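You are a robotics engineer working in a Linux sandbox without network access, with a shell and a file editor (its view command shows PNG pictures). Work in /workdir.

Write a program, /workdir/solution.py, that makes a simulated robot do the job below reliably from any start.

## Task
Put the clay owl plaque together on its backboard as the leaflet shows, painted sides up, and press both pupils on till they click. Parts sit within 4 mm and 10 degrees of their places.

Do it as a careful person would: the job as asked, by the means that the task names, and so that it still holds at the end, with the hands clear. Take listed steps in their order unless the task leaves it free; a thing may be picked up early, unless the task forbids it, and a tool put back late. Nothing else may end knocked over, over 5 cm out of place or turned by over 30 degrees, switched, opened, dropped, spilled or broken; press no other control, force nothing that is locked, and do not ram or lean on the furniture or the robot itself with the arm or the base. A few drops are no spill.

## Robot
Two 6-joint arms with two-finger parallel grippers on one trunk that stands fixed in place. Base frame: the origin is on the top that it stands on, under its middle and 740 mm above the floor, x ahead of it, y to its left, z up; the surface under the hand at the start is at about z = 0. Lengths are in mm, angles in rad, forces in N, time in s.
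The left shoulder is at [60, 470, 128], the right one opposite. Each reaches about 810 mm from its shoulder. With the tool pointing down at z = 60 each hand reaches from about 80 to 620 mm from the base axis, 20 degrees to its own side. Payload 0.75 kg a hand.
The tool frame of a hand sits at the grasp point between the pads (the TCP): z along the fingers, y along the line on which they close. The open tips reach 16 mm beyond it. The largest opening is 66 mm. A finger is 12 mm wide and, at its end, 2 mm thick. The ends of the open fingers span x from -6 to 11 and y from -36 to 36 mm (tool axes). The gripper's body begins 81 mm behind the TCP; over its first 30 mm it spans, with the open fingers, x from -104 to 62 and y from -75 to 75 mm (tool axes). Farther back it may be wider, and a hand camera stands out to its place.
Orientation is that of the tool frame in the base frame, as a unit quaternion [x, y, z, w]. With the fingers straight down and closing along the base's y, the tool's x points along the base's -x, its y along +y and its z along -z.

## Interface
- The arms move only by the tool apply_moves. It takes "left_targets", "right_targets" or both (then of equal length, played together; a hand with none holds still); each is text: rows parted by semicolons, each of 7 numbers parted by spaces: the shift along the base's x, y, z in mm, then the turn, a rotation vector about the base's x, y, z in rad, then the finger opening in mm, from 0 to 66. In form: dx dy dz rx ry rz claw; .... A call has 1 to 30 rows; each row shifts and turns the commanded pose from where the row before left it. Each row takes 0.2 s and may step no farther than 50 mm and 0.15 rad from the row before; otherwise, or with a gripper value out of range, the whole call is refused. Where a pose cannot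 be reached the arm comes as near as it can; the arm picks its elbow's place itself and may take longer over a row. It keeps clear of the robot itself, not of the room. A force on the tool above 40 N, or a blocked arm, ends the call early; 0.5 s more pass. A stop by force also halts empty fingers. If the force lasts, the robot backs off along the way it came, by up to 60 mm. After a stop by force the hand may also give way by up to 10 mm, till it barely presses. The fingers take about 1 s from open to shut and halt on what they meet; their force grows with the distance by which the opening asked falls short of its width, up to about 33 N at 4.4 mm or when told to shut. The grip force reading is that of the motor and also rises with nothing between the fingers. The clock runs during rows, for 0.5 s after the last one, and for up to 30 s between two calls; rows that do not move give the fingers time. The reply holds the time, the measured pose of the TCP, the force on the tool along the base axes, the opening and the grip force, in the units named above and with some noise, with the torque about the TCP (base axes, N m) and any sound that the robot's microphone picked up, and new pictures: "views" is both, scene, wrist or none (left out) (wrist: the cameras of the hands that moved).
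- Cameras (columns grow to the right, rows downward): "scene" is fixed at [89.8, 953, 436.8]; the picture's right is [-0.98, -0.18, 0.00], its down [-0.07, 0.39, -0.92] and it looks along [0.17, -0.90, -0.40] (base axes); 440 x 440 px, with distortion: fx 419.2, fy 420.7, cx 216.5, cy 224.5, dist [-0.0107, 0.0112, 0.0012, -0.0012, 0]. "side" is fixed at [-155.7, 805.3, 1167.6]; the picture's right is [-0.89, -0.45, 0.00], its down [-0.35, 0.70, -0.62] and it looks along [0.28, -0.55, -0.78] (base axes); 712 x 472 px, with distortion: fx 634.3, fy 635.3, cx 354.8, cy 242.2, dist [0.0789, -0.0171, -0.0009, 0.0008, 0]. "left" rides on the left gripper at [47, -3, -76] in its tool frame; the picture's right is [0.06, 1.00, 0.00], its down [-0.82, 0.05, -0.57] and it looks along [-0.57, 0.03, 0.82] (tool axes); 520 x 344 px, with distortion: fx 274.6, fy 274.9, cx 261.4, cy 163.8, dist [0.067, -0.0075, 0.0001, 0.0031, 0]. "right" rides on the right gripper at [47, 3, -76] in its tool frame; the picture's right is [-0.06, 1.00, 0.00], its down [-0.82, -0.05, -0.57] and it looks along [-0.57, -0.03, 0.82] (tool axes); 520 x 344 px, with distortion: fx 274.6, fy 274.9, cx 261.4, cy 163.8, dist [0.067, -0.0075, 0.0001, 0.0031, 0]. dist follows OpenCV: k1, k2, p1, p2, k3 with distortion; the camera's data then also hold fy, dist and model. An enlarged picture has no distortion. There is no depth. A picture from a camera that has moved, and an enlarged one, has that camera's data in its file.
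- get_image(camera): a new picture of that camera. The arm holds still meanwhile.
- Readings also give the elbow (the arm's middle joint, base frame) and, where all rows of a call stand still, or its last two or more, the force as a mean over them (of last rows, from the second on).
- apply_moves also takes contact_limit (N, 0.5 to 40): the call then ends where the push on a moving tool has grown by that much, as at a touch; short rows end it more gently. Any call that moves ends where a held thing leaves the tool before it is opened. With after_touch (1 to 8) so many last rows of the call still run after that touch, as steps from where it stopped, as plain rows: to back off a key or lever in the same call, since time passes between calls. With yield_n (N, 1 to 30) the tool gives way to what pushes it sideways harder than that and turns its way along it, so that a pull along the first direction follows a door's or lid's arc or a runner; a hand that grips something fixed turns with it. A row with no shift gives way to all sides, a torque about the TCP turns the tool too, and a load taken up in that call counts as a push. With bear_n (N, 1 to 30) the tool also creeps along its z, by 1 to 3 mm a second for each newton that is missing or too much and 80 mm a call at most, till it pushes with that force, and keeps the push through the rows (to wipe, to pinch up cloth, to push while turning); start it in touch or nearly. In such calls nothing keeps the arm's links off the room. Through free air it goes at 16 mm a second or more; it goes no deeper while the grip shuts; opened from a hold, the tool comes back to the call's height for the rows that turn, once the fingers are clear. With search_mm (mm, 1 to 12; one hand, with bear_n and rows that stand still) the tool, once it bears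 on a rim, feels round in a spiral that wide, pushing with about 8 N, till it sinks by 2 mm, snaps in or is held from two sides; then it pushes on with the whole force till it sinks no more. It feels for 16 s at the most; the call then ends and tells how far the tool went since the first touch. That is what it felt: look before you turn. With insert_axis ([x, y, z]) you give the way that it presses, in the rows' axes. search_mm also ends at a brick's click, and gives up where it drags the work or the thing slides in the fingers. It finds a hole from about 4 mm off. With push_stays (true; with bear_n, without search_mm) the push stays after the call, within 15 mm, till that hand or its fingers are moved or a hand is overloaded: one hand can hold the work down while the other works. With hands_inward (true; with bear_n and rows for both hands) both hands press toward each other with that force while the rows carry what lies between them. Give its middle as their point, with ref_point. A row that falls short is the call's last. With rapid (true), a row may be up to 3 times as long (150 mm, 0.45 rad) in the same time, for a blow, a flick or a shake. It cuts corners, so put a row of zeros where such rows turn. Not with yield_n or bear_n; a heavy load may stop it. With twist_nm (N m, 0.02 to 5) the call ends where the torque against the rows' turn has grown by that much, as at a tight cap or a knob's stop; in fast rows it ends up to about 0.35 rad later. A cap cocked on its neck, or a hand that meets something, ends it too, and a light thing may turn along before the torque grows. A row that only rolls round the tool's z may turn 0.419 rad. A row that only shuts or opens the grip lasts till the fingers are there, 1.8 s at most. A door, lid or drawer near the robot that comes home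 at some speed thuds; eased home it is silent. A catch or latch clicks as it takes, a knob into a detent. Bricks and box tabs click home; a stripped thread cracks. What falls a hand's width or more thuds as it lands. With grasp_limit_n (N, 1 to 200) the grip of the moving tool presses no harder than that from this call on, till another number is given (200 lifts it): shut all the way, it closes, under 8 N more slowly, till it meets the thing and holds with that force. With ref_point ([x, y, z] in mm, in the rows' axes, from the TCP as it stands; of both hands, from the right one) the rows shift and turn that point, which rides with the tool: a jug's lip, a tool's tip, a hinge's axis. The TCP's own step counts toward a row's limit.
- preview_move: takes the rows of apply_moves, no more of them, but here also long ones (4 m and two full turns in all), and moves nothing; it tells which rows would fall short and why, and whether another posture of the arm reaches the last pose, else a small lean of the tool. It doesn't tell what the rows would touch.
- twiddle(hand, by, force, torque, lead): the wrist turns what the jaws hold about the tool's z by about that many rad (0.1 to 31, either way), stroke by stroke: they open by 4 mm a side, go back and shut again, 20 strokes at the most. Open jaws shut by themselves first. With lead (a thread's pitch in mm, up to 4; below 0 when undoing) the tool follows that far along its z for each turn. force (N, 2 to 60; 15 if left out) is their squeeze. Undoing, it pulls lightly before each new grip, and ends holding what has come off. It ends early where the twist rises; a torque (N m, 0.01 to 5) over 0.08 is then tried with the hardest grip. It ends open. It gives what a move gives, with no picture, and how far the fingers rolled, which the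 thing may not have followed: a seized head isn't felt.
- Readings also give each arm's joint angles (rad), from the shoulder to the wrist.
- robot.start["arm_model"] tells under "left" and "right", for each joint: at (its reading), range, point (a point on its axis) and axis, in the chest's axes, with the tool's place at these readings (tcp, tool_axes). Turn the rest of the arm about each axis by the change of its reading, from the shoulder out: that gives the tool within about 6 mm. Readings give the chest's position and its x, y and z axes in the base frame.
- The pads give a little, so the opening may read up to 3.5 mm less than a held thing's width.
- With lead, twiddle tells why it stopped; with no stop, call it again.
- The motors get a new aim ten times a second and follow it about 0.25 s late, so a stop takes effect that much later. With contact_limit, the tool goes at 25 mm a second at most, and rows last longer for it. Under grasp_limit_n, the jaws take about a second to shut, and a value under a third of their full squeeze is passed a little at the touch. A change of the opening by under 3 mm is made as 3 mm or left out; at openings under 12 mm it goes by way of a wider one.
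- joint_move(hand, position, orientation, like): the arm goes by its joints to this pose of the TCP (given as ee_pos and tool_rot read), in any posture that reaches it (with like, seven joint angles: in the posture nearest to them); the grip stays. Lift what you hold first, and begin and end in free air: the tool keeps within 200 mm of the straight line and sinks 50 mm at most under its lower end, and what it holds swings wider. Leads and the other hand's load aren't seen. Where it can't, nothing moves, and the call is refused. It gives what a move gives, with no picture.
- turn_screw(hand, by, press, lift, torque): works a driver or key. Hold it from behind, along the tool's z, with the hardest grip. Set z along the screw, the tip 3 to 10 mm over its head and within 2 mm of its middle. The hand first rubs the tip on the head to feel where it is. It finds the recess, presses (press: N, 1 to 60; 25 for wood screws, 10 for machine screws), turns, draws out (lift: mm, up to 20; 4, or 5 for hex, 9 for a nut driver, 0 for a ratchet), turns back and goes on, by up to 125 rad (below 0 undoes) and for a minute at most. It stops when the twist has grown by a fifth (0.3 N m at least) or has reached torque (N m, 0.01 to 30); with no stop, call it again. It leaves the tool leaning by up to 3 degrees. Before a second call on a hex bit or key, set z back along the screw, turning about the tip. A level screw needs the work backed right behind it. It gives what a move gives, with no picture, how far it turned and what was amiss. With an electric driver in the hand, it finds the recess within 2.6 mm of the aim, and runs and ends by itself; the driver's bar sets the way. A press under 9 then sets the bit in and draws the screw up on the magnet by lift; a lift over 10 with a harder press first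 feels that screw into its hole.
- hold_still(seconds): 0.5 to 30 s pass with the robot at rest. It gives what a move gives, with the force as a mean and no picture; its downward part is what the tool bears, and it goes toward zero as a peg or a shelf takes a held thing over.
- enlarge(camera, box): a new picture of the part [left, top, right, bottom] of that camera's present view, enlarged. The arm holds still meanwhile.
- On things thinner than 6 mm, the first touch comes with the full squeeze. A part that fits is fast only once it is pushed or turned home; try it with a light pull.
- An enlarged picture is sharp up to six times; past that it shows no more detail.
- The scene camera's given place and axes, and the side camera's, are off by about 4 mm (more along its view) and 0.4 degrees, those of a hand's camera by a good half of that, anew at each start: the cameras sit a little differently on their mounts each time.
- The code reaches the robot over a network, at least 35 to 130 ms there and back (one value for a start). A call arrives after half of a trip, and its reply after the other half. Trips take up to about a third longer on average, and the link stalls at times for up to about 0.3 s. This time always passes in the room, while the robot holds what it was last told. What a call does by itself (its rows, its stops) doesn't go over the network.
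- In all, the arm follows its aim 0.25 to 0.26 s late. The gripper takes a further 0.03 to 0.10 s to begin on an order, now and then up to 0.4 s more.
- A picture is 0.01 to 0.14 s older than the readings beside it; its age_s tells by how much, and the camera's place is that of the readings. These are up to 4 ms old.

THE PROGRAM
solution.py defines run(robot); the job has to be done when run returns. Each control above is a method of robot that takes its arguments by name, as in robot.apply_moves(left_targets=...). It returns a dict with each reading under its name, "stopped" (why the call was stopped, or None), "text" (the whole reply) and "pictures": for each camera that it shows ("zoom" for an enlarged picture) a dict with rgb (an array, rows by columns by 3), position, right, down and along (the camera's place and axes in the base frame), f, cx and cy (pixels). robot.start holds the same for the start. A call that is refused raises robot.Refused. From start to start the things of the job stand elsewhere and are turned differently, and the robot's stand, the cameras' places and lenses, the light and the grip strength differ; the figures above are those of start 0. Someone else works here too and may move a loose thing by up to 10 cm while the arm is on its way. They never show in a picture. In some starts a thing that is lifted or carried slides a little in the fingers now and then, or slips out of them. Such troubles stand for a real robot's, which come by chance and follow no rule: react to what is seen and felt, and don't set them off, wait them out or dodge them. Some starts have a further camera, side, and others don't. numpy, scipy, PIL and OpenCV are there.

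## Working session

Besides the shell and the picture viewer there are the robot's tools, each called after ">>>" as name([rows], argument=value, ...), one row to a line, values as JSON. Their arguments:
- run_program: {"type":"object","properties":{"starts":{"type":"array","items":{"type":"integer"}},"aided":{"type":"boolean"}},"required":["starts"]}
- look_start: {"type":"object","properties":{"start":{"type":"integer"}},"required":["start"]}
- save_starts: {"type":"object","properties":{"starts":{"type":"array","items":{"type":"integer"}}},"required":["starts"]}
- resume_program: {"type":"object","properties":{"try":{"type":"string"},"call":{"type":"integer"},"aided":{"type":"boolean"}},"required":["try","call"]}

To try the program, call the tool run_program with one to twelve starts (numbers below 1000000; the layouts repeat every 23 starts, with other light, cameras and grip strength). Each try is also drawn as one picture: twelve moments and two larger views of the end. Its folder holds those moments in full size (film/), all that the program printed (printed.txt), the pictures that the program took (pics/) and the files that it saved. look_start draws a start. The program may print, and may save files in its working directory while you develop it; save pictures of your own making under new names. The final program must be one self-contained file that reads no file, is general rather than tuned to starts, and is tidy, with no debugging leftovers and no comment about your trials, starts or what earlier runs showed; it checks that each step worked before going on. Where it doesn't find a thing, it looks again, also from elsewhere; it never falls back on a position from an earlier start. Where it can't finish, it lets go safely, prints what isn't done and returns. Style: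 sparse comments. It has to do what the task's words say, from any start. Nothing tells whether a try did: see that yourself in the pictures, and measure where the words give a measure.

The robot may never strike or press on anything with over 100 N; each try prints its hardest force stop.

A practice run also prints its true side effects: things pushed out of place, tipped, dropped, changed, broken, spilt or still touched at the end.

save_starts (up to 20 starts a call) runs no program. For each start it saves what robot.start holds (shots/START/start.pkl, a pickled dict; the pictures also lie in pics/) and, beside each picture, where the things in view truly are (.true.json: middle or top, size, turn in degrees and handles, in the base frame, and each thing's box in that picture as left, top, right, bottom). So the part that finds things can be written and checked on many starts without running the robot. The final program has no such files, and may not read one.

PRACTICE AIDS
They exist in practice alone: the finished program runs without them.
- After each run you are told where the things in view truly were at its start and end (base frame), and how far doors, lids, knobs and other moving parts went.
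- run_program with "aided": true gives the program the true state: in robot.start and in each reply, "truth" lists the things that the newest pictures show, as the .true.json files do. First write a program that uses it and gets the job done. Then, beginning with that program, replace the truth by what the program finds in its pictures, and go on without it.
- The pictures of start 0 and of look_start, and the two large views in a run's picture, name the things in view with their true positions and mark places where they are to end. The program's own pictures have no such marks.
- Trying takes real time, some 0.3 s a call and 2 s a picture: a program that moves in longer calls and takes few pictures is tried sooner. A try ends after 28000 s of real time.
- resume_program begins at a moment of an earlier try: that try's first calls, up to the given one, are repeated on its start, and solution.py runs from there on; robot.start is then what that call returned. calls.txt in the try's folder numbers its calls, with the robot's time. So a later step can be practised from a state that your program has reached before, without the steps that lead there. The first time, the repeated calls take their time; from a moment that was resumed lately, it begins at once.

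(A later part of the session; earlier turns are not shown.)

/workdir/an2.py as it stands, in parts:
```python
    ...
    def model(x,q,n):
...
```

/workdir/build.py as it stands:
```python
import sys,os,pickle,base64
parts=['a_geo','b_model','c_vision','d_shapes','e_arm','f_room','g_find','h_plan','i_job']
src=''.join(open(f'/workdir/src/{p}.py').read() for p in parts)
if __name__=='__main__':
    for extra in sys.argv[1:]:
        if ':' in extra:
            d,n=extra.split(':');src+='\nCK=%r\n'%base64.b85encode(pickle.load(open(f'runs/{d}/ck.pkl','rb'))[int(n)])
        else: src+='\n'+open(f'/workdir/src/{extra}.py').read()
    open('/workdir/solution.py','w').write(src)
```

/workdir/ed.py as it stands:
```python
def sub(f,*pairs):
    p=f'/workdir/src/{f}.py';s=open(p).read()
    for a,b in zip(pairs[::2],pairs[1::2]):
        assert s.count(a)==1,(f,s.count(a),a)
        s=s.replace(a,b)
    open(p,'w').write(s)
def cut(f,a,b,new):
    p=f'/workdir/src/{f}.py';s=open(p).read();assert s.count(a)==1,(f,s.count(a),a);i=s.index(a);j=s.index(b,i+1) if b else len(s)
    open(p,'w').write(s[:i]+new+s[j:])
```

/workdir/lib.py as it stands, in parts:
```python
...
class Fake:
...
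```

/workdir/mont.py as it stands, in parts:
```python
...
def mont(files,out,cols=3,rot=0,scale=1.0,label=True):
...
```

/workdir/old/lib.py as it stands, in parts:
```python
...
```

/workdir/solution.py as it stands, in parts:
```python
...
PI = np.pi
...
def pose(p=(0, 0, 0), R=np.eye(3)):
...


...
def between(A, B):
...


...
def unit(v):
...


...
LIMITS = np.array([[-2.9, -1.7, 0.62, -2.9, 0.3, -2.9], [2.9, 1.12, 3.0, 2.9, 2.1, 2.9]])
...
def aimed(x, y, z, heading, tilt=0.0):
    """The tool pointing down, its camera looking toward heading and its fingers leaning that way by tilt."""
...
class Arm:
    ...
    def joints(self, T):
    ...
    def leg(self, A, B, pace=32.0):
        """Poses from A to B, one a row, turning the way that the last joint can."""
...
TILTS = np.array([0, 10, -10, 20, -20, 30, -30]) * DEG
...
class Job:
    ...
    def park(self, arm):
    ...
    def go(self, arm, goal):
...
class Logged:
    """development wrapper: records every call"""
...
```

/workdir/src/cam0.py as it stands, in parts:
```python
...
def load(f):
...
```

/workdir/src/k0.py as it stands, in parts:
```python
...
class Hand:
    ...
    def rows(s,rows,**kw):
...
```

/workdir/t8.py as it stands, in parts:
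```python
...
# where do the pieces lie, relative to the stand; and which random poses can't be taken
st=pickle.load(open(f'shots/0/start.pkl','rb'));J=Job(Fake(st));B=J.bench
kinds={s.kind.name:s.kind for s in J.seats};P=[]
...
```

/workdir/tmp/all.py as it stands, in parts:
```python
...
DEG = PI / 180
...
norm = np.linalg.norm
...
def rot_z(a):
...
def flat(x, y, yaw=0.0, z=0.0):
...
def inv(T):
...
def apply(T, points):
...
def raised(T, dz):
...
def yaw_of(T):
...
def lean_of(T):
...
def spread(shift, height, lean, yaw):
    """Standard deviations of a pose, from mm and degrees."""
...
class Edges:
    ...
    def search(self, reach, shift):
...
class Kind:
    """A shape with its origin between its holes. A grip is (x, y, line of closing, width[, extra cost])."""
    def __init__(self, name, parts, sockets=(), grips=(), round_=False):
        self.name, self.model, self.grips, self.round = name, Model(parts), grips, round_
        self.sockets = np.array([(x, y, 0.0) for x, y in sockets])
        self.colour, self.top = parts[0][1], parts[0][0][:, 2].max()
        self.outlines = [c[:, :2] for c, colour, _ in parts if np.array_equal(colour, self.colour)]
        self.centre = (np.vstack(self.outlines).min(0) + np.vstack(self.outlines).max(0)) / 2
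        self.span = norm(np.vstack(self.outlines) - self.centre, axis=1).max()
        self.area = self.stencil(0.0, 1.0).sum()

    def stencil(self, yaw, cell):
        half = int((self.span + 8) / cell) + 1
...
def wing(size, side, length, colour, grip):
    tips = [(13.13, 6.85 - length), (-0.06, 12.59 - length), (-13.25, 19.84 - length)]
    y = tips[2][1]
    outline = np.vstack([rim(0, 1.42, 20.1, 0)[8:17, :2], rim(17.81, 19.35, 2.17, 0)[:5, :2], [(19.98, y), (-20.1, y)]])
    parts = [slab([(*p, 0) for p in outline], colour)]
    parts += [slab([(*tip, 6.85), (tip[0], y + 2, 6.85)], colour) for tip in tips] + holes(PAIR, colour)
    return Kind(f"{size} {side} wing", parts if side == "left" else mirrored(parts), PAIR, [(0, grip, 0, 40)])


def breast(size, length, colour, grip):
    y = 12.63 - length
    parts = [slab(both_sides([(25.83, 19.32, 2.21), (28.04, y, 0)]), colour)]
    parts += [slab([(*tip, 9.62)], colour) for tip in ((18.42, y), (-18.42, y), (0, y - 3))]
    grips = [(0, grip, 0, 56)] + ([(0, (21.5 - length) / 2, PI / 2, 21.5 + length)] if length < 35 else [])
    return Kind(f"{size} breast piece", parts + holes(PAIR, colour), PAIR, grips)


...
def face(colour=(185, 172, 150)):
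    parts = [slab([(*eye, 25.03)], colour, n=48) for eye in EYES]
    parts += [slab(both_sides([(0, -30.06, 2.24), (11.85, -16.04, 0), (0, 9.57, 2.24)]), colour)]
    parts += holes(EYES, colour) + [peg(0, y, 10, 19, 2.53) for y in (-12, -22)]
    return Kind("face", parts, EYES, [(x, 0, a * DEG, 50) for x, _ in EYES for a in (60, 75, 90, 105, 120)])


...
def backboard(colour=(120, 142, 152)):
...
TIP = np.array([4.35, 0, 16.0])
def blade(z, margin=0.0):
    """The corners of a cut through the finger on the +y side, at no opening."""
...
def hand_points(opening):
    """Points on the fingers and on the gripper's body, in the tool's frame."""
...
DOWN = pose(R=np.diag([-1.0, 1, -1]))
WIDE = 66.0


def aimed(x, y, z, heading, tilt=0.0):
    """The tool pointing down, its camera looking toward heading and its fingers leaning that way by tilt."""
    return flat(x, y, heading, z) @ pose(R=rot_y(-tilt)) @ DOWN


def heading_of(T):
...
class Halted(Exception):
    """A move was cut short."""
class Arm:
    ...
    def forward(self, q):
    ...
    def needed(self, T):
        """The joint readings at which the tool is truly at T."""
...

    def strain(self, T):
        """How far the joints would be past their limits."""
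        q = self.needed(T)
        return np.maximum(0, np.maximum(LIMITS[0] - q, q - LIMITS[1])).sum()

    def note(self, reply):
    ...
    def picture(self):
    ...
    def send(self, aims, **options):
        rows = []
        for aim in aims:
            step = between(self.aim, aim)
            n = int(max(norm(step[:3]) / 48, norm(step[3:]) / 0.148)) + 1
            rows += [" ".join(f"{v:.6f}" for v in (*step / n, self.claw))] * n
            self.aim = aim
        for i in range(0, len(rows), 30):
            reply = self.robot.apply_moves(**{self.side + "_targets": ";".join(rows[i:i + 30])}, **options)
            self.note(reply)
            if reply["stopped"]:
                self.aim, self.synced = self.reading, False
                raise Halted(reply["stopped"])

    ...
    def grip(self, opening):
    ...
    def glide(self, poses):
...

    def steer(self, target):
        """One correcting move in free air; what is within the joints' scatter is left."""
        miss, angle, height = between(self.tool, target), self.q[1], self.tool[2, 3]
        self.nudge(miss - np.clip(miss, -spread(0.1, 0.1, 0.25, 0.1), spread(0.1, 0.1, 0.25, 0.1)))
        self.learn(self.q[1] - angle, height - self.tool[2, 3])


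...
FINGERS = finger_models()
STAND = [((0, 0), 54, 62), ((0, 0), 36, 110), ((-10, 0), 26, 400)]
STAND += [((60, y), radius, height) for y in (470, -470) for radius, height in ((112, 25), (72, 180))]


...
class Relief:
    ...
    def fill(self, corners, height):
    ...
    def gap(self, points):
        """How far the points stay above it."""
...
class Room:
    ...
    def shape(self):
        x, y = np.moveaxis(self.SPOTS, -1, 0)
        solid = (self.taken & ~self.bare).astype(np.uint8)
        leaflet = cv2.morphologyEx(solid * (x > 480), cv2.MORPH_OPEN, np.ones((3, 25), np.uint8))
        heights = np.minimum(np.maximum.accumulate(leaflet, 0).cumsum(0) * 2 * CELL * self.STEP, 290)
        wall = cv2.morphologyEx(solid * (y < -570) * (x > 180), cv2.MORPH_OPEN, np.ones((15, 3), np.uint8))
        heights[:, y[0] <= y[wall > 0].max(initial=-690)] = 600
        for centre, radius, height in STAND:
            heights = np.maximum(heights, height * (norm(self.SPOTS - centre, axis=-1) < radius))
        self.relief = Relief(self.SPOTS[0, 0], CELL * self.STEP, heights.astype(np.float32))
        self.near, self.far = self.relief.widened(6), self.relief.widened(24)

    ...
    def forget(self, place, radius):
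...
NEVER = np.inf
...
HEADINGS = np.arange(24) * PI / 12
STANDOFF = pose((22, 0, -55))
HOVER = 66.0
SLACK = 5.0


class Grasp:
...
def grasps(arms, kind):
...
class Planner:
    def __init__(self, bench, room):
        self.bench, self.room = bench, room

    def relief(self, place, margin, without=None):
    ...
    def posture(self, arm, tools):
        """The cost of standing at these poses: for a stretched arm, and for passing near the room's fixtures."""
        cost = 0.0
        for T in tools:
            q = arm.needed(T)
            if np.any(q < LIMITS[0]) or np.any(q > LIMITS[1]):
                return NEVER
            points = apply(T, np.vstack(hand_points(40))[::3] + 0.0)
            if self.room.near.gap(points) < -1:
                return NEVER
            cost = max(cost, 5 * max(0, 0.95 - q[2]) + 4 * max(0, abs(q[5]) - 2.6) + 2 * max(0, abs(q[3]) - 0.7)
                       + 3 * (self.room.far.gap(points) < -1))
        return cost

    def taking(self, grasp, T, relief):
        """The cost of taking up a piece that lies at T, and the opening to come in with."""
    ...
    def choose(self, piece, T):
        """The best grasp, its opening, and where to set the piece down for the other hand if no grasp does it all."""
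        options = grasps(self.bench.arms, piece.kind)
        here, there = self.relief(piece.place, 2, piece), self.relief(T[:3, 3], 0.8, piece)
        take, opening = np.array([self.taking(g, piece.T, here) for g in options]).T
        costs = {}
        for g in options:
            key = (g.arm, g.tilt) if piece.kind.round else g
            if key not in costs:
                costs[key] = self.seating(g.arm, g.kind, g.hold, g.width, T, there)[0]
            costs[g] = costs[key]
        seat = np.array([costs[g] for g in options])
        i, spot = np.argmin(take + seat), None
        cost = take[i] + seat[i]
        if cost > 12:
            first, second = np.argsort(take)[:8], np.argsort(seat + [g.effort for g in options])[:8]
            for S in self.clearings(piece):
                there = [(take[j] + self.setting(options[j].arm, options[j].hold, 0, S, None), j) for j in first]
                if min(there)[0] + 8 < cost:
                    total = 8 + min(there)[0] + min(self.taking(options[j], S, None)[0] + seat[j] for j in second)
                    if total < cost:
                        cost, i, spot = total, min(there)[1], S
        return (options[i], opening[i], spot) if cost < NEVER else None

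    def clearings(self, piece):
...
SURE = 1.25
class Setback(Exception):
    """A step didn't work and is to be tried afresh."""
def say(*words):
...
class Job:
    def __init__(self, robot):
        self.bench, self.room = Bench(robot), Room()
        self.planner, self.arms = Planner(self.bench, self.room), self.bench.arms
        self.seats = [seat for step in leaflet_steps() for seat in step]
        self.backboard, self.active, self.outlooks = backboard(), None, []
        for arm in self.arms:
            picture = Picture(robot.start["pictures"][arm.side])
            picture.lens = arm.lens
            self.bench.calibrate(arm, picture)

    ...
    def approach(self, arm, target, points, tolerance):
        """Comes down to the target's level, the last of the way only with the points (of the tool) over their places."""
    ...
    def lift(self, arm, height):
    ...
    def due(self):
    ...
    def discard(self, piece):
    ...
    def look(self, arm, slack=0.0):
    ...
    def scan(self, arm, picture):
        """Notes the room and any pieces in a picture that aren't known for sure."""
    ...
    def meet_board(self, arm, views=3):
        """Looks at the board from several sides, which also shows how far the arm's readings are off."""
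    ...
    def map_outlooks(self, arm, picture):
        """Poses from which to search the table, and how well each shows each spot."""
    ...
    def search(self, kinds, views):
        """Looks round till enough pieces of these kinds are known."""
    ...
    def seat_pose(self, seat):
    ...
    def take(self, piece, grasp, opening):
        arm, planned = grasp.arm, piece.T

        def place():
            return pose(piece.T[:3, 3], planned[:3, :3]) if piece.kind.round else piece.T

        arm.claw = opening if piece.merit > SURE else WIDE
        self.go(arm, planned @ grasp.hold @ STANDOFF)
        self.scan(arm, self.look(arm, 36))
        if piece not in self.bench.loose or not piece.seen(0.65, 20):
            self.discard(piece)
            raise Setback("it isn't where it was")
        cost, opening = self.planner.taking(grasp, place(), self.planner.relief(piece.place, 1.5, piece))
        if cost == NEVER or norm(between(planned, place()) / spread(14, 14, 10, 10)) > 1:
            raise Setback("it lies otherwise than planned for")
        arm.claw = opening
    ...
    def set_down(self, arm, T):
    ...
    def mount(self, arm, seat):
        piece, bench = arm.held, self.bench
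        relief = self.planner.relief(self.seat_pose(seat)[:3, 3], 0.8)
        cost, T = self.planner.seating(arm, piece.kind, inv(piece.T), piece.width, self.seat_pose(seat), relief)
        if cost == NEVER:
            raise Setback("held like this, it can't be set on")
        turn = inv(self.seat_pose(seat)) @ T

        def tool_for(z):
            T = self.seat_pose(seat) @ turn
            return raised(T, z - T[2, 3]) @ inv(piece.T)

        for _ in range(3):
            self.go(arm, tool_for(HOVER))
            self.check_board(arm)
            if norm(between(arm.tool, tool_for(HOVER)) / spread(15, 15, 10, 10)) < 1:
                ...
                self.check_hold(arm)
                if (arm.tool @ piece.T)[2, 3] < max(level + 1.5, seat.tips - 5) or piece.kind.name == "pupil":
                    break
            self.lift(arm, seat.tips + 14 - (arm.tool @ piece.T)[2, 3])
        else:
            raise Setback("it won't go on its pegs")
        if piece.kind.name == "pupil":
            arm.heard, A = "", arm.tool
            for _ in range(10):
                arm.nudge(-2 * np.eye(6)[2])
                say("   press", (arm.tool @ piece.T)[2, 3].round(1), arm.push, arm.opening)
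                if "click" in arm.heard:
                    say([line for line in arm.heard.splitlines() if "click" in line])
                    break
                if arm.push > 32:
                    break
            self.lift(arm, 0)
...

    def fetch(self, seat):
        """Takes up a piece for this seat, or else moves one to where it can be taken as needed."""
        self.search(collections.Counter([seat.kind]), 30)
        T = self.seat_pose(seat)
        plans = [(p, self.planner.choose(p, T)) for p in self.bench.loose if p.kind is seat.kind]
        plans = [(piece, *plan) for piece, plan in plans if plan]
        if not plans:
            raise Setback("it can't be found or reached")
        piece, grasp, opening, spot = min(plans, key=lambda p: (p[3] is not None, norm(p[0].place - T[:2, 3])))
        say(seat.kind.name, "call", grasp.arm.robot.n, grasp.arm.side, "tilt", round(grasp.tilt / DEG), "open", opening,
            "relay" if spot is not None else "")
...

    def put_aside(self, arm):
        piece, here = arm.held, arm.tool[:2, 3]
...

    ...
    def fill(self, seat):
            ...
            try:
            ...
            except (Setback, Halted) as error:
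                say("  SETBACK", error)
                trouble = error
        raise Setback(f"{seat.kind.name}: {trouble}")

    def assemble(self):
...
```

View /workdir/tmp/a.png

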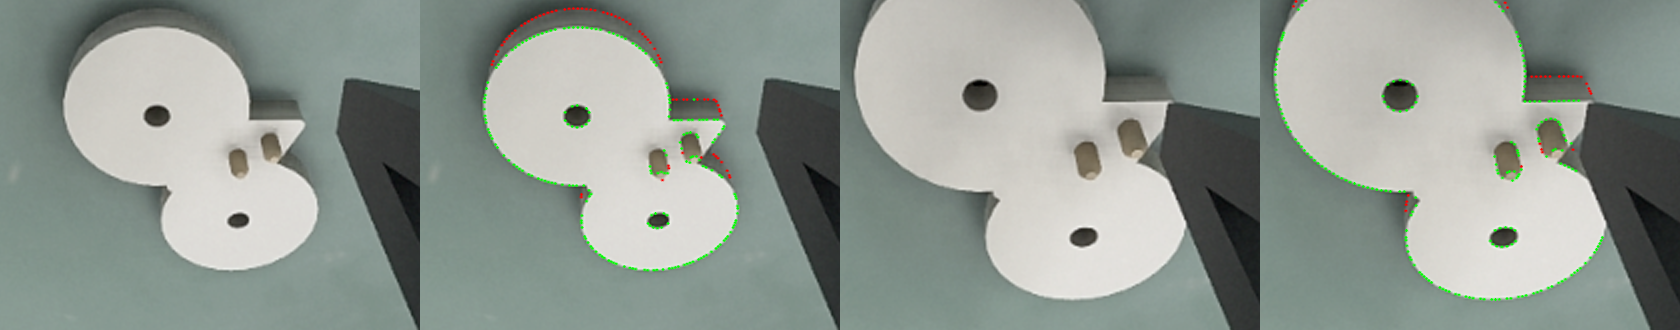

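```bash
cd /workdir && cat > src/pv.py <<'EOF'
def run(robot):
    J=Job(robot);rng=np.random.default_rng(1);out=[]
    for a in J.arms: J.park(a)
    for arm in J.arms:
        J.go(arm,aimed(260,250*arm.sign,220,0))
        for i in range(900):
            while True:
                near=i%2
                a=rng.uniform(-1.7,0.7)*arm.sign if near else rng.uniform(-1.3,1.3);r=rng.uniform(125,225) if near else rng.uniform(70,170)
                c=np.array([60,470*arm.sign])*near+r*np.array([np.cos(a),np.sin(a)]);h,t=rng.uniform(-PI,PI),rng.choice(TILTS);z=rng.choice([18,18,70])
                T=aimed(*c,z,h,t);q=arm.joints(T)
                if np.all(q>=LIMITS[0]) and np.all(q<=LIMITS[1]): break
            out_=(np.r_[unit(c-np.array([60,470*arm.sign])*near)*90,60]);U=pose(out_)@T
            ps=arm.leg(arm.aim,U,200);ps=ps[3::4]+[U,T];claw=rng.choice([30,60]);rows=[];A=arm.aim
            for P in ps: rows.append(' '.join(f'{v:.5f}' for v in (*between(A,P),claw)));A=P
            try: txt=robot.preview_move(**{arm.side+'_targets':';'.join(rows)})['text']
            except robot.Refused as e: txt='REFUSED '+str(e)
            out.append((arm.side,near,T,h,t,claw,len(rows),txt))
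    pickle.dump(out,open('pv.pkl','wb'))
EOF
python3 build.py dev pv; python3 - <<'EOF'
import re
s=open('/workdir/solution.py').read().replace("J=Job(robot);rng","J=Job(Logged(robot));rng");open('/workdir/solution.py','w').write(s)
EOF
```

```text
(no output)
```

>>> run_program(starts=[1])

```text
start 1: the program ran to its end; ended at 178 s after 1807 calls; force stops 0; side effects: none; picture: runs/015_start1/film.png
truly, at the start (base frame, mm): plaque backboard middle [335.0, -10.0, 26.0], turned -90.0 degrees; long breast piece middle [244.0, 157.0, 5.0], turned -94.0 degrees; medium breast piece middle [509.0, 222.0, 5.0], turned -177.0 degrees; short breast piece middle [524.0, -424.0, 5.0], turned 39.0 degrees; long left wing middle [269.0, 381.0, 5.0], turned 26.0 degrees; medium left wing middle [288.0, 251.0, 5.0], turned -168.0 degrees; short left wing middle [145.0, -84.0, 5.0], turned 0.0 degrees; long right wing middle [232.0, -171.0, 5.0], turned -91.0 degrees; medium right wing middle [368.0, -167.0, 5.0], turned -78.0 degrees; short right wing middle [159.0, -277.0, 5.0], turned 15.0 degrees; owl head middle [544.0, 367.0, 5.0], turned -135.0 degrees; owl face middle [446.0, -300.0, 10.0], turned -32.0 degrees; owl beak middle [241.0, -325.0, 7.0], turned -72.0 degrees; eye ring middle [298.0, -235.0, 5.0], turned -22.0 degrees; eye ring middle [336.0, -375.0, 5.0], turned 161.0 degrees; clay branch middle [392.0, 333.0, 10.0], turned -97.0 degrees
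truly, at the end (base frame, mm): plaque backboard middle [335.0, -10.0, 26.0], turned -90.0 degrees; long breast piece middle [244.0, 157.0, 5.0], turned -94.0 degrees; medium breast piece middle [509.0, 222.0, 5.0], turned -177.0 degrees; short breast piece middle [524.0, -424.0, 5.0], turned 39.0 degrees; long left wing middle [269.0, 381.0, 5.0], turned 26.0 degrees; medium left wing middle [288.0, 251.0, 5.0], turned -168.0 degrees; short left wing middle [145.0, -84.0, 5.0], turned 0.0 degrees; long right wing middle [232.0, -171.0, 5.0], turned -91.0 degrees; medium right wing middle [368.0, -167.0, 5.0], turned -78.0 degrees; short right wing middle [159.0, -277.0, 5.0], turned 15.0 degrees; owl head middle [544.0, 367.0, 5.0], turned -135.0 degrees; owl face middle [446.0, -300.0, 10.0], turned -32.0 degrees; owl beak middle [241.0, -325.0, 7.0], turned -72.0 degrees; eye ring middle [298.0, -235.0, 5.0], turned -22.0 degrees; eye ring middle [336.0, -375.0, 5.0], turned 161.0 degrees; clay branch middle [392.0, 333.0, 10.0], turned -97.0 degrees
```

```bash
cd /workdir && python3 - <<'EOF'
from lib import *
import re
D=pickle.load(open('runs/015_start1/pv.pkl','rb'))
C=collections.Counter(re.sub(r'-?[\d.]+','#',d[-1])[:260] for d in D)
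for k,v in C.most_common(7): print(v,k)
J=Job(Fake(pickle.load(open('shots/0/start.pkl','rb'))))
for near in (0,1):
    rows=[]
    for side,nr,T,h,t,claw,n,txt in D:
        if nr!=near: continue
        bad=f'row {n}' in txt and 'body' in txt
        pts=apply(T,np.vstack(hand_points(40))[::3]);mine=J.room.near.gap(pts)<-1;far=J.room.far.gap(pts)<-1
        rows.append((bool(bad),bool(mine),bool(far)))
    print(near,collections.Counter(rows))
EOF
```

```text
1042 every row is in reach
173 left hand would fall short: row # (row #: the arm would meet the robot's body; short by # mm and # rad; no clear posture reaches the last pose from here; it does with the tool turned by [#, #, #] rad about the base axes)
173 right hand would fall short: row # (row #: the arm would meet the robot's body; short by # mm and # rad; no clear posture reaches the last pose from here; it does with the tool turned by [#, #, #] rad about the base axes)
121 right hand would fall short: row # (row #: the arm would meet the robot's body; short by # mm and # rad; no clear posture reaches the last pose from here)
116 left hand would fall short: row # (row #: the arm would meet the robot's body; short by # mm and # rad; no clear posture reaches the last pose from here)
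32 right hand would fall short: row #, #, # (row #: the arm is stretched; short by # mm and # rad; another posture of the arm reaches the last pose)
24 right hand would fall short: row #, # (row #: the arm is stretched; short by # mm and # rad; another posture of the arm reaches the last pose)
0 Counter({(False, False, False): 287, (False, True, True): 218, (True, True, True): 217, (False, False, True): 176, (True, False, True): 2})
1 Counter({(False, False, False): 373, (True, True, True): 270, (False, True, True): 83, (False, False, True): 79, (True, False, True): 71, (True, False, False): 24})
```

```bash
cd /workdir && python3 - <<'EOF'
from lib import *
import re
D=pickle.load(open('runs/015_start1/pv.pkl','rb'))
J=Job(Fake(pickle.load(open('shots/0/start.pkl','rb'))))
im=np.full((2*330,7*240,3),255,'u1')
for side,nr,T,h,t,claw,n,txt in D:
    if 'short' in txt and 'body' not in txt: continue
    bad='body' in txt;s=1 if side=='left' else -1
    c=np.array([60,470*s])*nr;v=rot_z(-h)[:2,:2]@(c-T[:2,3]);k=int(round(t/DEG/10))+3
    pts=apply(T,np.vstack(hand_points(40))[::3]);mine=J.room.near.gap(pts)<-1
    p=(int(k*240+120+v[1]*.5),int(nr*330+165-v[0]*.7))
    cv2.circle(im,p,3,(255,0,0) if bad else (0,160,0),-1 if T[2,3]<30 else 1)
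    if bad and not mine: cv2.circle(im,p,5,(0,0,255),1)
    cv2.drawMarker(im,(k*240+120,nr*330+165),(0,0,0))
mont([im],'tmp/a.png',1)
EOF
```

```text
(no output)
```

View /workdir/tmp/a.png

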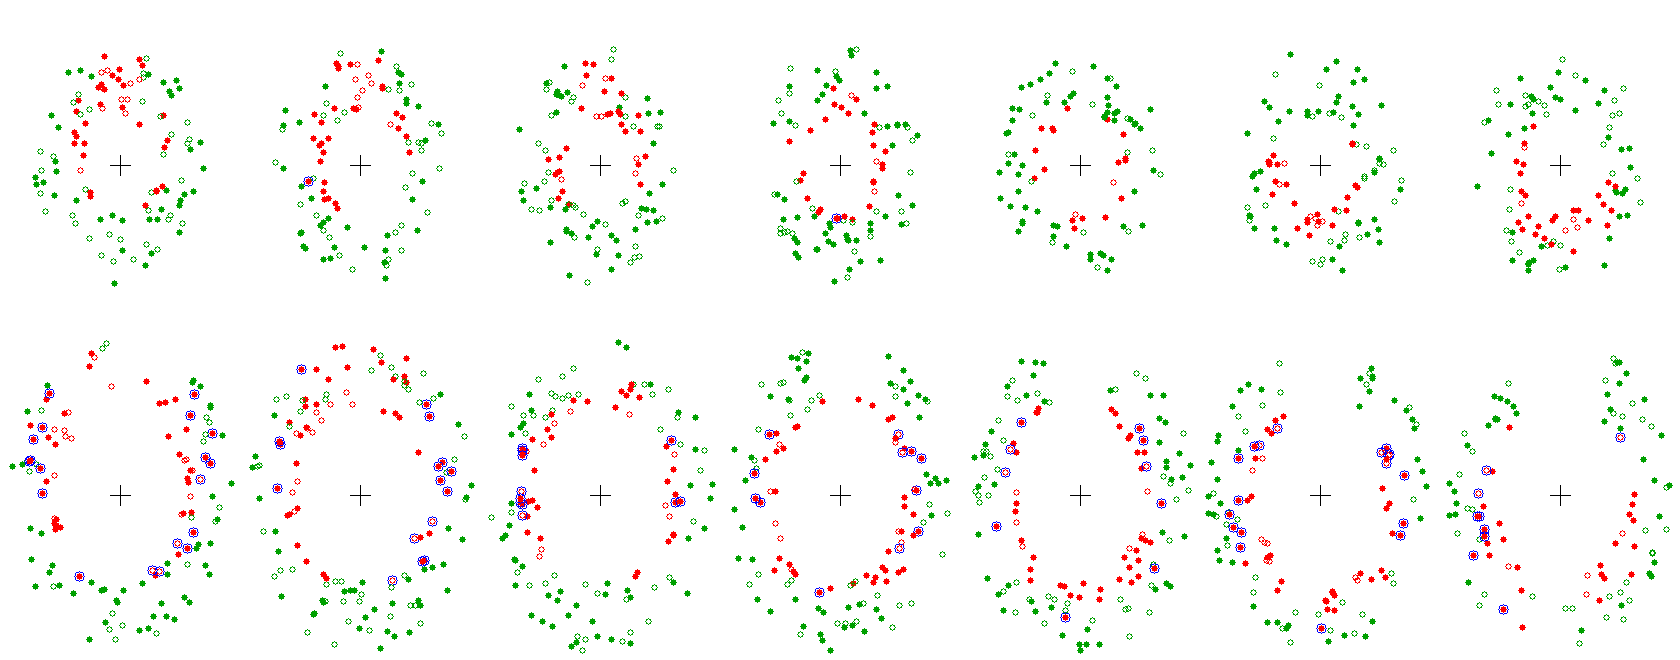

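```bash
cd /workdir && cat > t9.py <<'EOF'
from lib import *
from scipy.optimize import minimize
D=[d for d in pickle.load(open('runs/015_start1/pv.pkl','rb')) if 'short' not in d[-1] or 'body' in d[-1]]
Ts=np.array([d[2] for d in D]);bad=np.array(['body' in d[-1] for d in D]);nr=np.array([d[1] for d in D]);claw=np.array([d[5] for d in D])
C=np.array([np.array([60,470*(1 if d[0]=='left' else -1)])*d[1] for d in D])
def gap(p,soft=2):
    S=p[:16].reshape(4,4);S=np.vstack([S,S*(1,-1,1,1)]);cyl=p[16:].reshape(2,2,3)[nr]
    P=np.einsum('nij,kj->nki',Ts[:,:3,:3],S[:,:3])+Ts[:,None,:3,3];g=[]
    for j in range(2):
        r=norm(P[...,:2]-C[:,None]-np.c_[cyl[:,j,2],0*nr][:,None],axis=2)-cyl[:,j,0,None];h=P[...,2]-cyl[:,j,1,None]
        g.append(np.hypot(np.maximum(r,0),np.maximum(h,0))+np.minimum(np.maximum(r,h),0)-S[:,3])
    g=np.hstack(g);m=g.min(1)
    return m-soft*np.log(np.exp(-(g-m[:,None])/soft).sum(1)) if soft else m
p0=np.array([0,60,-100,25, -90,0,-90,25, 40,0,-90,25, 0,30,-20,10, 40,100,0, 20,400,-10, 90,100,0,60,200,0.]);best=None;rng=np.random.default_rng(0)
for it in range(6):
    f=lambda p:np.logaddexp(0,gap(p)*(2*bad-1)/2).clip(0,6).sum()+1e-4*np.sum((p-p0)**2)+np.sum(p[[24,27]]**2)
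    r=minimize(f,p0+rng.normal(size=len(p0))*(10*(it>0)),method='L-BFGS-B');g=gap(r.x,0)
    print(round(r.fun),((g<0)!=bad).sum(),np.sort(g[bad])[-5:],np.sort(g[~bad])[:5])
    if not best or r.fun<best.fun: best=r
print(best.x[:16].reshape(4,4),best.x[16:].reshape(4,3));g=gap(best.x,0)
for c in (30,60): print(c,((g<0)&~bad&(claw==c)).sum(),((g>0)&bad&(claw==c)).sum())
EOF
python3 t9.py
```

```text
182 72 [ 8.3  8.5 14.  17.1 21.5] [-12.8  -8.   -8.   -7.5  -7.2]
182 72 [ 8.3  8.5 14.  17.1 21.5] [-12.8  -8.   -8.   -7.5  -7.2]
144 51 [5.1 5.1 5.4 7.5 8.3] [-19.4 -18.1 -11.3  -9.6  -9.2]
189 71 [ 7.5  7.7  9.7 19.4 20.6] [-20.7 -19.3 -12.6 -10.9  -8.7]
172 63 [ 5.6  8.1  8.4 10.8 16.7] [-19.8 -17.2 -13.8 -11.5  -9.5]
196 73 [ 8.8 10.3 14.7 17.3 18.8] [-21.1 -19.8  -9.7  -8.8  -8.4]
[[  -2.3   57.3  -91.8   56.4]
 [ -75.6   -0.  -111.6   61.7]
 [  22.8    0.   -88.4   60.8]
 [   1.    37.5  -32.1   54.1]] [[ 18.6  57.7   0.1]
 [-16.7 399.9 -10.5]
 [ 84.5  65.9   0.3]
 [ -3.9 199.9  -0. ]]
30 18 15
60 5 13
```

```bash
cd /workdir && python3 - <<'EOF'
s=open('t9.py').read()
s=s.replace("p0=np.array([0,60,-100,25, -90,0,-90,25, 40,0,-90,25, 0,30,-20,10, 40,100,0, 20,400,-10, 90,100,0,60,200,0.])","p0=np.array([-2,57,-92,36, -76,0,-112,42, 23,0,-88,41, 1,37,-32,34, 38,78,0, 5,400,-10, 104,86,0,30,220,0.])").replace("range(6)","range(10)")
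exec(s)
EOF
```

```text
143 50 [4.9 5.1 5.5 7.6 8.5] [-19.4 -18.1 -11.4  -9.6  -9.2]
143 50 [4.9 5.1 5.5 7.6 8.5] [-19.4 -18.1 -11.4  -9.6  -9.2]
143 51 [4.9 5.1 5.5 7.6 8.5] [-19.4 -18.1 -11.4  -9.6  -9.2]
143 50 [4.9 5.1 5.5 7.6 8.5] [-19.4 -18.1 -11.4  -9.6  -9.2]
143 50 [4.9 5.1 5.5 7.6 8.5] [-19.4 -18.1 -11.4  -9.6  -9.2]
143 50 [4.9 5.1 5.5 7.6 8.5] [-19.4 -18.1 -11.4  -9.6  -9.2]
143 50 [4.9 5.1 5.5 7.6 8.5] [-19.4 -18.1 -11.4  -9.6  -9.2]
144 52 [ 5.4  5.5  6.4  9.4 18.8] [-12.8 -10.5  -9.3  -8.6  -7. ]
187 74 [ 8.7  9.1  9.3 14.8 20.1] [-9.  -8.6 -8.4 -8.4 -7.6]
143 51 [4.9 5.1 5.6 7.6 8.5] [-19.4 -18.1 -11.4  -9.6  -9.2]
[[  -2.3   57.3  -92.    57.8]
 [ -75.5    0.  -112.1   63.2]
 [  22.3   -0.   -88.7   62.6]
 [   1.    37.5  -32.    55.3]] [[ 17.4  57.1   0.1]
 [-18.1 400.  -10.6]
 [ 83.3  65.3   0.3]
 [ -6.4 220.   -0. ]]
30 18 14
60 5 13
```

```bash
cd /workdir && python3 - <<'EOF'
s=open('t9.py').read()
s=s.replace("p0=np.array([0,60,-100,25, -90,0,-90,25, 40,0,-90,25, 0,30,-20,10, 40,100,0, 20,400,-10, 90,100,0,60,200,0.])","p0=np.array([-2,57,-92,40, -76,0,-112,45, 23,0,-88,45, 1,37,-32,37, 35,75,0, 0,400,-10, 101,83,0,12,220,0.])").replace("range(6)","range(1)").replace("p[[24,27]]","p[[18,19,24,27]]")
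exec(s)
EOF
python3 - <<'EOF'
import sys;sys.path.insert(0,'/workdir')
from ed import *
sub('d_shapes',"for a in (60, 75, 90, 105, 120)]","for a in (75, 90, 105)]",
"PAIR, [(0, grip, 0, 40)])","PAIR, grips)",
"""    return Kind(f"{size} {side} wing\"""","""    grips = [(0, at, 0, 40, abs(at - grip) / 5) for at in (grip, 2, grip - 15) if at > y + 3]
    return Kind(f"{size} {side} wing\"""")
EOF
```

```text
146 55 [5.1 5.3 5.6 6.8 7. ] [-19.1 -17.7 -10.7  -9.2  -9. ]
[[  -2.4   57.4  -90.3   42.3]
 [ -77.     0.  -107.    45.9]
 [  23.6   -0.   -86.4   45.8]
 [   1.    37.3  -33.8   42.4]] [[ 30.7  65.3  -0. ]
 [ -0.2 400.  -12.6]
 [ 96.6  72.6   0.2]
 [  8.7 220.   -0. ]]
30 18 16
60 6 15
```

```bash
cd /workdir && python3 - <<'EOF'
from ed import *
sub('f_room',"""STAND = [((0, 0), 54, 62), ((0, 0), 36, 110), ((-10, 0), 26, 400)]
STAND += [((60, y), radius, height) for y in (470, -470) for radius, height in ((112, 25), (72, 180))]
""","")
sub('g_find',"""        for centre, radius, height in STAND:
            heights = np.maximum(heights, height * (norm(self.SPOTS - centre, axis=-1) < radius))
""","""        for *centre, radius, height in ((0, 0, 54, 70), (60, 470, 112, 70), (60, -470, 112, 70)):
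            heights = np.maximum(heights, height * (norm(self.SPOTS - centre, axis=-1) < radius))
""")
sub('e_arm',"WIDE = 66.0\n","""WIDE = 66.0

# The robot keeps these balls (x, y, z, radius) round its hands off these posts (x, y, radius, height) of its stand.
BALLS = np.array([(-77, 0, -107, 46), (24, 0, -86, 46)]
                 + [ball for s in (1, -1) for ball in ((-2, 57 * s, -90, 42), (1, 37 * s, -34, 42))])
POSTS = np.array([(0, 0, 31, 65), (-13, 0, 0, 400)]
                 + [(60, y, *size) for y in (470, -470) for size in ((97, 73), (9, 220))])
""",
"""    def strain(self, T):
        \"\"\"How far the joints would be past their limits.\"\"\"
        q = self.needed(T)
        return np.maximum(0, np.maximum(LIMITS[0] - q, q - LIMITS[1])).sum()
""","""    def leeway(self, q):
        \"\"\"How far the hand is from the robot's own stand.\"\"\"
        middles = apply(self.forward(q), BALLS[:, :3])[:, None]
        beside, above = norm(middles[..., :2] - POSTS[:, :2], axis=2) - POSTS[:, 2], middles[..., 2] - POSTS[:, 3]
        return (np.hypot(np.maximum(beside, 0), np.maximum(above, 0)) - BALLS[:, 3:]).min()

    def strain(self, T):
        \"\"\"How far the arm would be past its limits.\"\"\"
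        q = self.needed(T)
        return np.maximum(0, np.maximum(LIMITS[0] - q, q - LIMITS[1])).sum() + max(0, 2 - self.leeway(q)) / 300
""",
"""            if reply["stopped"]:
                self.aim, self.synced = self.reading, False
                raise Halted(reply["stopped"])""","""            if reply["stopped"] or "out of reach" in reply["text"]:
                self.aim, self.synced = self.reading, False
                raise Halted(reply["stopped"] or "out of reach")""")
sub('h_plan',"""            q = arm.needed(T)
            if np.any(q < LIMITS[0]) or np.any(q > LIMITS[1]):
                return NEVER
""","""            if arm.strain(T):
                return NEVER
            q = arm.needed(T)
""",
"""                       + 3 * (self.room.far.gap(points) < -1))
        return cost""","""                       + 3 * (self.room.far.gap(points) < -1) + max(0, 14 - arm.leeway(q)))
        return cost + 7 * sum(a is arm and norm(between(T, tools[0]) / spread(7, 30, 7, 12)) < 1 for a, T in self.failed)""",
"""        self.bench, self.room = bench, room
""","""        self.bench, self.room, self.failed = bench, room, []
""")
EOF
python3 t5.py; python3 t8.py | tail -13
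```

```text
0 l0/0 r-10/0 l0/8 l0/2 l10/8 l0/0 r-10/0 l0/8 r-20/1 l20/0 r-30R r-20/0 l-10/0 r-20/0 l10/0 2
1 l0/0 r0/0 l0/8 l0/2 l-10/8 l0/0 r0/0 l10/8 r10/0 l10/0 r0/0 r0/0 r10/0 r10/0 r20/0 1
2 l0/0 r0/0 l-20/8 l10/2 l-20/8 l10/0 r0/0 l0R r0/0 l10/0 r0/0 r0/0 r-10/0 r0/0 r10/0 2
3 l0/0 r-10/0 l0/8 l0/3 l10/8 l-10/0 r-10/0 l0/8 r20/1 l0/0 r10/0 r20/0 l-30/0 r-20/0 r30/0 1
4 l-10/0 r0R l0/8 l-10/2 l0/8 l0/0 l10/0 l0/8 r0/0 l-20/0 r0R r10/0 r-10/0 r10/0 r0/0 2
5 l0/0 r0/0 l-10/8 l10/2 l20/8 l0/0 r0/0 l-10/8 r10/0 l10/0 r0/0 r0/0 r0/0 r0/0 r10/0 1
6 l0/0 r0/0 l0/8 l0/2 l0/8 l0/0 r0/0 l0/8 r10R l0/0 r0/0 r-10/0 l10/0 r-10/0 r20/0 2
7 l0/0 r-30/0 l-10/8 l0/2 l-10/8 l0/0 r0/0 l-10/8 r0/0 l0/0 r0/0 r0/0 r-10/8 r0/0 r-20/0 1
8 l10/0 r0/0 l-20/8 l10/2 l-20/8 l10/0 r0/0 l-20/8 r0/0 l-10/0 r0/0 r0/0 r0/0 r0/0 r10/0 1
9 l0/0 r0/0 l0/8 l0/2 l0/8 l0/0 r0/0 l0/8 r20/1 l0/0 r10/0 r-10/0 l0/0 r20/0 l20/0 1
10 l0/0 r0/0 l-10/8 l0/3 l-10/8 l0/0 r-20/0 l-10/8 r10/0 l0/0 r0/0 r0/0 r-10/0 r10/0 r-10/0 1
11 l0/0 r0/0 l-10/8 l10/2 l-20/8 l0/0 NONE:medium right wing l-10/8 r0/0 l0/0 r10/0 r0/0 r0/0 r0/0 r0/0 2
long left wing 1 [[122, 322]]
long breast piece 0 []
branch 0 []
head 0 []
medium left wing 1 [[75, 320]]
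medium breast piece 2 [[122, 322], [215, -447]]
foot 0 []
face 0 []
short left wing 1 [[222, 465]]
short breast piece 0 []
beak 0 []
eye ring 0 []
pupil 0 []
```

```bash
cd /workdir && python3 - <<'EOF'
from ed import *
sub('h_plan',"""        return (options[i], opening[i], spot) if cost < NEVER else None
""","""        return Plan(cost, piece, options[i], opening[i], spot)

    def touches(self, piece, T):
        \"\"\"Costs, arms and tool poses for putting the shut fingertips on the middle of a piece at T.\"\"\"
        relief, options = self.relief(T[:3, 3], 1, piece), []
        for arm, heading, tilt in itertools.product(self.bench.arms, HEADINGS, TILTS):
            tool = aimed(0, 0, 0, heading, tilt)
            tip = min(apply(tool, blade(16)), key=lambda p: p[2]) if tilt else apply(tool, TIP)
            tool = pose(apply(T, (*piece.kind.pressed, piece.kind.top)) - tip) @ tool
            if relief.gap(apply(tool, hand_points(0)[0])) > 0:
                options.append((self.posture(arm, (tool, tool @ STANDOFF)) + (tilt / 0.35) ** 2, arm, tool))
        return sorted(options, key=lambda o: o[0])

    def shift(self, piece):
        \"\"\"A short free way over the table to where a piece that can't be taken up as it lies could be.\"\"\"
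        relief, ways = self.relief(piece.place, 3, piece), []
        points = apply(piece.T, piece.model.points[::6]) * (1, 1, 0)
        options = [g for g in grasps(self.bench.arms, piece.kind) if abs(g.tilt) in TILTS[[0, 3]]]
        for length, heading in itertools.product((20, 35, 55), HEADINGS[::2]):
            way = length * rot_z(heading)[:, 0]
            if all(min(relief.gap(points + t * way), self.room.relief.gap(points + t * way)) >= 0 for t in (0.5, 1)):
                ways.append((min(self.taking(g, pose(way) @ piece.T, relief)[0] for g in options) + length / 15, way))
        return min(ways, key=lambda w: w[0], default=(NEVER, None))
""",
"SLACK = 5.0\n","""SLACK = 5.0
Plan = collections.namedtuple("Plan", "cost piece grasp opening spot")
""")
sub('d_shapes',"""        self.area = self.stencil(0.0, 1.0).sum()
""","""        self.area = self.stencil(0.0, 1.0).sum()
        self.pressed = self.centre
""")
cut('i_job',"    def fetch(self","    def put_aside",'''    def drag(self, piece):
        """Slides a piece that the fingers can't get round to where they can."""
        cost, way = self.planner.shift(piece)
        options = [o for o in self.planner.touches(piece, piece.T) if o[0] + cost < NEVER
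                   and self.planner.posture(o[1], [pose(way) @ o[2]]) < NEVER]
        if not options:
            return False
        _, arm, tool = options[0]
        say("drag", piece.kind.name, cost, way, options[0][0], lean_of(tool @ DOWN))
        before, arm.claw, self.attempt = piece.place, WIDE, (arm, tool)
        self.go(arm, tool @ STANDOFF)
        self.look(arm, 36)
        if piece not in self.bench.loose or norm(piece.place - before) > 12:
            raise Setback("it isn't where it was")
        tool = flat(*piece.place - before) @ tool
        arm.grip(0)
        arm.glide(arm.leg(arm.tool, raised(tool, 16), 16))
        self.approach(arm, raised(tool, 3), TIP[None], 3)
        arm.wipe(way, 3)
        self.lift(arm, 50)
        arm.grip(WIDE)
        self.bench.loose.remove(piece)
        self.scan(arm, self.look(arm, 16))
        self.room.forget(before, 90)
        return True

    def fetch(self, seat):
        """Takes up a piece for this seat, or else moves one to where it can be taken as needed."""
        self.search(collections.Counter([seat.kind]), 30)
        T = self.seat_pose(seat)
        plans = [self.planner.choose(p, T) for p in self.bench.loose if p.kind is seat.kind]
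        if not plans:
            raise Setback("it can't be found")
        cost, piece, grasp, opening, spot = min(plans, key=lambda p: p.cost + norm(p.piece.place - T[:2, 3]) / 200)
        if cost > 24 and self.drag(piece):
            return
        if cost == NEVER:
            self.discard(piece)
            raise Setback("it can't be reached")
        say(seat.kind.name, round(cost, 1), grasp.arm.side, "tilt", round(grasp.tilt / DEG), "open", opening,
            "relay" if spot is not None else "")
        self.take(piece, grasp, opening)
        if spot is not None:
            self.set_down(grasp.arm, spot)

''')
sub('i_job',"""        arm.claw = opening if piece.merit > SURE else WIDE
""","""        arm.claw, self.attempt = opening if piece.merit > SURE else WIDE, (arm, planned @ grasp.hold)
""",
"""        turn = inv(self.seat_pose(seat)) @ T
""","""        turn, self.attempt = inv(self.seat_pose(seat)) @ T, (arm, T @ inv(piece.T))
""",
"""                say("  SETBACK", error)
                trouble = error
""","""                say("  SETBACK", error)
                self.planner.failed += [self.attempt] if self.attempt else []
                trouble, self.attempt = error, None
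""",
"self.backboard, self.active, self.outlooks = backboard(), None, []","self.backboard, self.active, self.attempt, self.outlooks = backboard(), None, None, []")
sub('e_arm',"""    def steer(self""","""    def wipe(self, way, force):
        \"\"\"Bears on what is under the fingertips and takes them along a way.\"\"\"
        n = int(norm(way) / 5) + 1
        self.send([self.aim] * 8 + [pose(way * (i + 1) / n) @ self.aim for i in range(n)], bear_n=force)
        self.aim, self.synced = self.reading, False

    def steer(self""")
EOF
cat > src/x1.py <<'EOF'
def _run(robot):
    J=Job(robot)
    for arm in J.arms: J.park(arm)
    for arm in J.arms:
        J.meet_board(arm);J.map_outlooks(arm,arm.picture())
    J.search(J.due(),30)
    for name in ('medium right wing','medium breast piece','long left wing'):
        for p in list(J.bench.loose):
            if p.kind.name==name:
                say(name,p.place,yaw_of(p.T)/DEG);J.drag(p);say([(q.place,yaw_of(q.T)/DEG) for q in J.bench.loose if q.kind is p.kind])
    seats=J.seats
    for i in (3,4,10,8,9,14,15,16,17,18):
        J.fill(seats[i])
    J.park(J.active)
EOF
python3 build.py dev x1
```

```text
(no output)
```

>>> run_program(starts=[11,3])

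```text
start 11: the program ran to its end; ended at 554 s after 307 calls; force stops 0; side effects: none; picture: runs/016_start11/film.png
truly, at the start (base frame, mm): plaque backboard middle [307.0, -56.0, 26.0], turned -88.0 degrees; long breast piece middle [278.0, 97.0, 5.0], turned -90.0 degrees; medium breast piece middle [416.0, 98.0, 5.0], turned -86.0 degrees; short breast piece middle [347.0, -237.0, 5.0], turned -87.0 degrees; long left wing middle [116.0, 284.0, 5.0], turned 45.0 degrees; medium left wing middle [138.0, 110.0, 5.0], turned 36.0 degrees; short left wing middle [244.0, 175.0, 5.0], turned -2.0 degrees; long right wing middle [170.0, -232.0, 5.0], turned -120.0 degrees; medium right wing middle [215.0, -447.0, 5.0], turned -178.0 degrees; short right wing middle [198.0, -342.0, 5.0], turned 62.0 degrees; owl head middle [555.0, 296.0, 5.0], turned 173.0 degrees; owl face middle [457.0, -326.0, 10.0], turned -89.0 degrees; owl beak middle [500.0, -239.0, 7.0], turned 2.0 degrees; eye ring middle [402.0, -424.0, 5.0], turned -143.0 degrees; eye ring middle [591.0, -383.0, 5.0], turned 103.0 degrees; clay branch middle [319.0, 251.0, 10.0], turned -176.0 degrees
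truly, at the end (base frame, mm): plaque backboard middle [308.0, -55.0, 26.0], turned -89.0 degrees; long breast piece middle [278.0, 97.0, 5.0], turned -90.0 degrees; medium breast piece middle [430.0, 95.0, 5.0], turned -86.0 degrees; short breast piece middle [347.0, -237.0, 5.0], turned -87.0 degrees; long left wing middle [131.0, 285.0, 5.0], turned 46.0 degrees; medium left wing middle [138.0, 110.0, 5.0], turned 36.0 degrees; short left wing middle [244.0, 175.0, 5.0], turned -2.0 degrees; long right wing middle [170.0, -232.0, 5.0], turned -120.0 degrees; medium right wing middle [263.0, -446.0, 5.0], turned -165.0 degrees; short right wing middle [198.0, -342.0, 5.0], turned 62.0 degrees; owl head middle [393.0, -54.0, 19.0], turned -89.0 degrees; owl face middle [384.0, -54.0, 34.0], turned -89.0 degrees; owl beak middle [500.0, -239.0, 7.0], turned 2.0 degrees; eye ring middle [402.0, -424.0, 5.0], turned -143.0 degrees; eye ring middle [591.0, -383.0, 5.0], turned 103.0 degrees; clay branch middle [214.0, -58.0, 24.0], turned -89.0 degrees
CRASH Setback("beak: it can't be reached")

start 3: the program ran to its end; ended at 73 s after 26 calls; force stops 0; side effects: none; picture: runs/016_start3/film.png
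truly, at the start (base frame, mm): plaque backboard middle [399.0, 44.0, 26.0], turned -95.0 degrees; long breast piece middle [162.0, 78.0, 5.0], turned -93.0 degrees; medium breast piece middle [467.0, 256.0, 5.0], turned -1.0 degrees; short breast piece middle [548.0, -268.0, 5.0], turned -174.0 degrees; long left wing middle [116.0, 210.0, 5.0], turned 164.0 degrees; medium left wing middle [222.0, 404.0, 5.0], turned -174.0 degrees; short left wing middle [236.0, 253.0, 5.0], turned -50.0 degrees; long right wing middle [360.0, -142.0, 5.0], turned -15.0 degrees; medium right wing middle [173.0, -16.0, 5.0], turned 11.0 degrees; short right wing middle [143.0, -300.0, 5.0], turned -73.0 degrees; owl head middle [496.0, 377.0, 5.0], turned -17.0 degrees; owl face middle [462.0, -169.0, 10.0], turned 130.0 degrees; owl beak middle [276.0, -150.0, 7.0], turned -180.0 degrees; eye ring middle [340.0, -266.0, 5.0], turned 94.0 degrees; eye ring middle [338.0, -317.0, 5.0], turned -76.0 degrees; clay branch middle [376.0, 355.0, 10.0], turned -88.0 degrees
truly, at the end (base frame, mm): plaque backboard middle [399.0, 44.0, 26.0], turned -95.0 degrees; long breast piece middle [162.0, 78.0, 5.0], turned -93.0 degrees; medium breast piece middle [467.0, 256.0, 5.0], turned -1.0 degrees; short breast piece middle [548.0, -268.0, 5.0], turned -174.0 degrees; long left wing middle [116.0, 210.0, 5.0], turned 164.0 degrees; medium left wing middle [222.0, 404.0, 5.0], turned -174.0 degrees; short left wing middle [236.0, 253.0, 5.0], turned -50.0 degrees; long right wing middle [360.0, -142.0, 5.0], turned -15.0 degrees; medium right wing middle [173.0, -16.0, 5.0], turned 11.0 degrees; short right wing middle [143.0, -300.0, 5.0], turned -73.0 degrees; owl head middle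 [496.0, 377.0, 5.0], turned -17.0 degrees; owl face middle [462.0, -169.0, 10.0], turned 130.0 degrees; owl beak middle [276.0, -150.0, 7.0], turned -180.0 degrees; eye ring middle [340.0, -266.0, 5.0], turned 94.0 degrees; eye ring middle [338.0, -317.0, 5.0], turned -76.0 degrees; clay branch middle [376.0, 355.0, 10.0], turned -88.0 degrees
CRASH Halted('stopped in row 19 (right hand): the arm was blocked (upper arm on something outside); the commanded pose is now the measured one')
```

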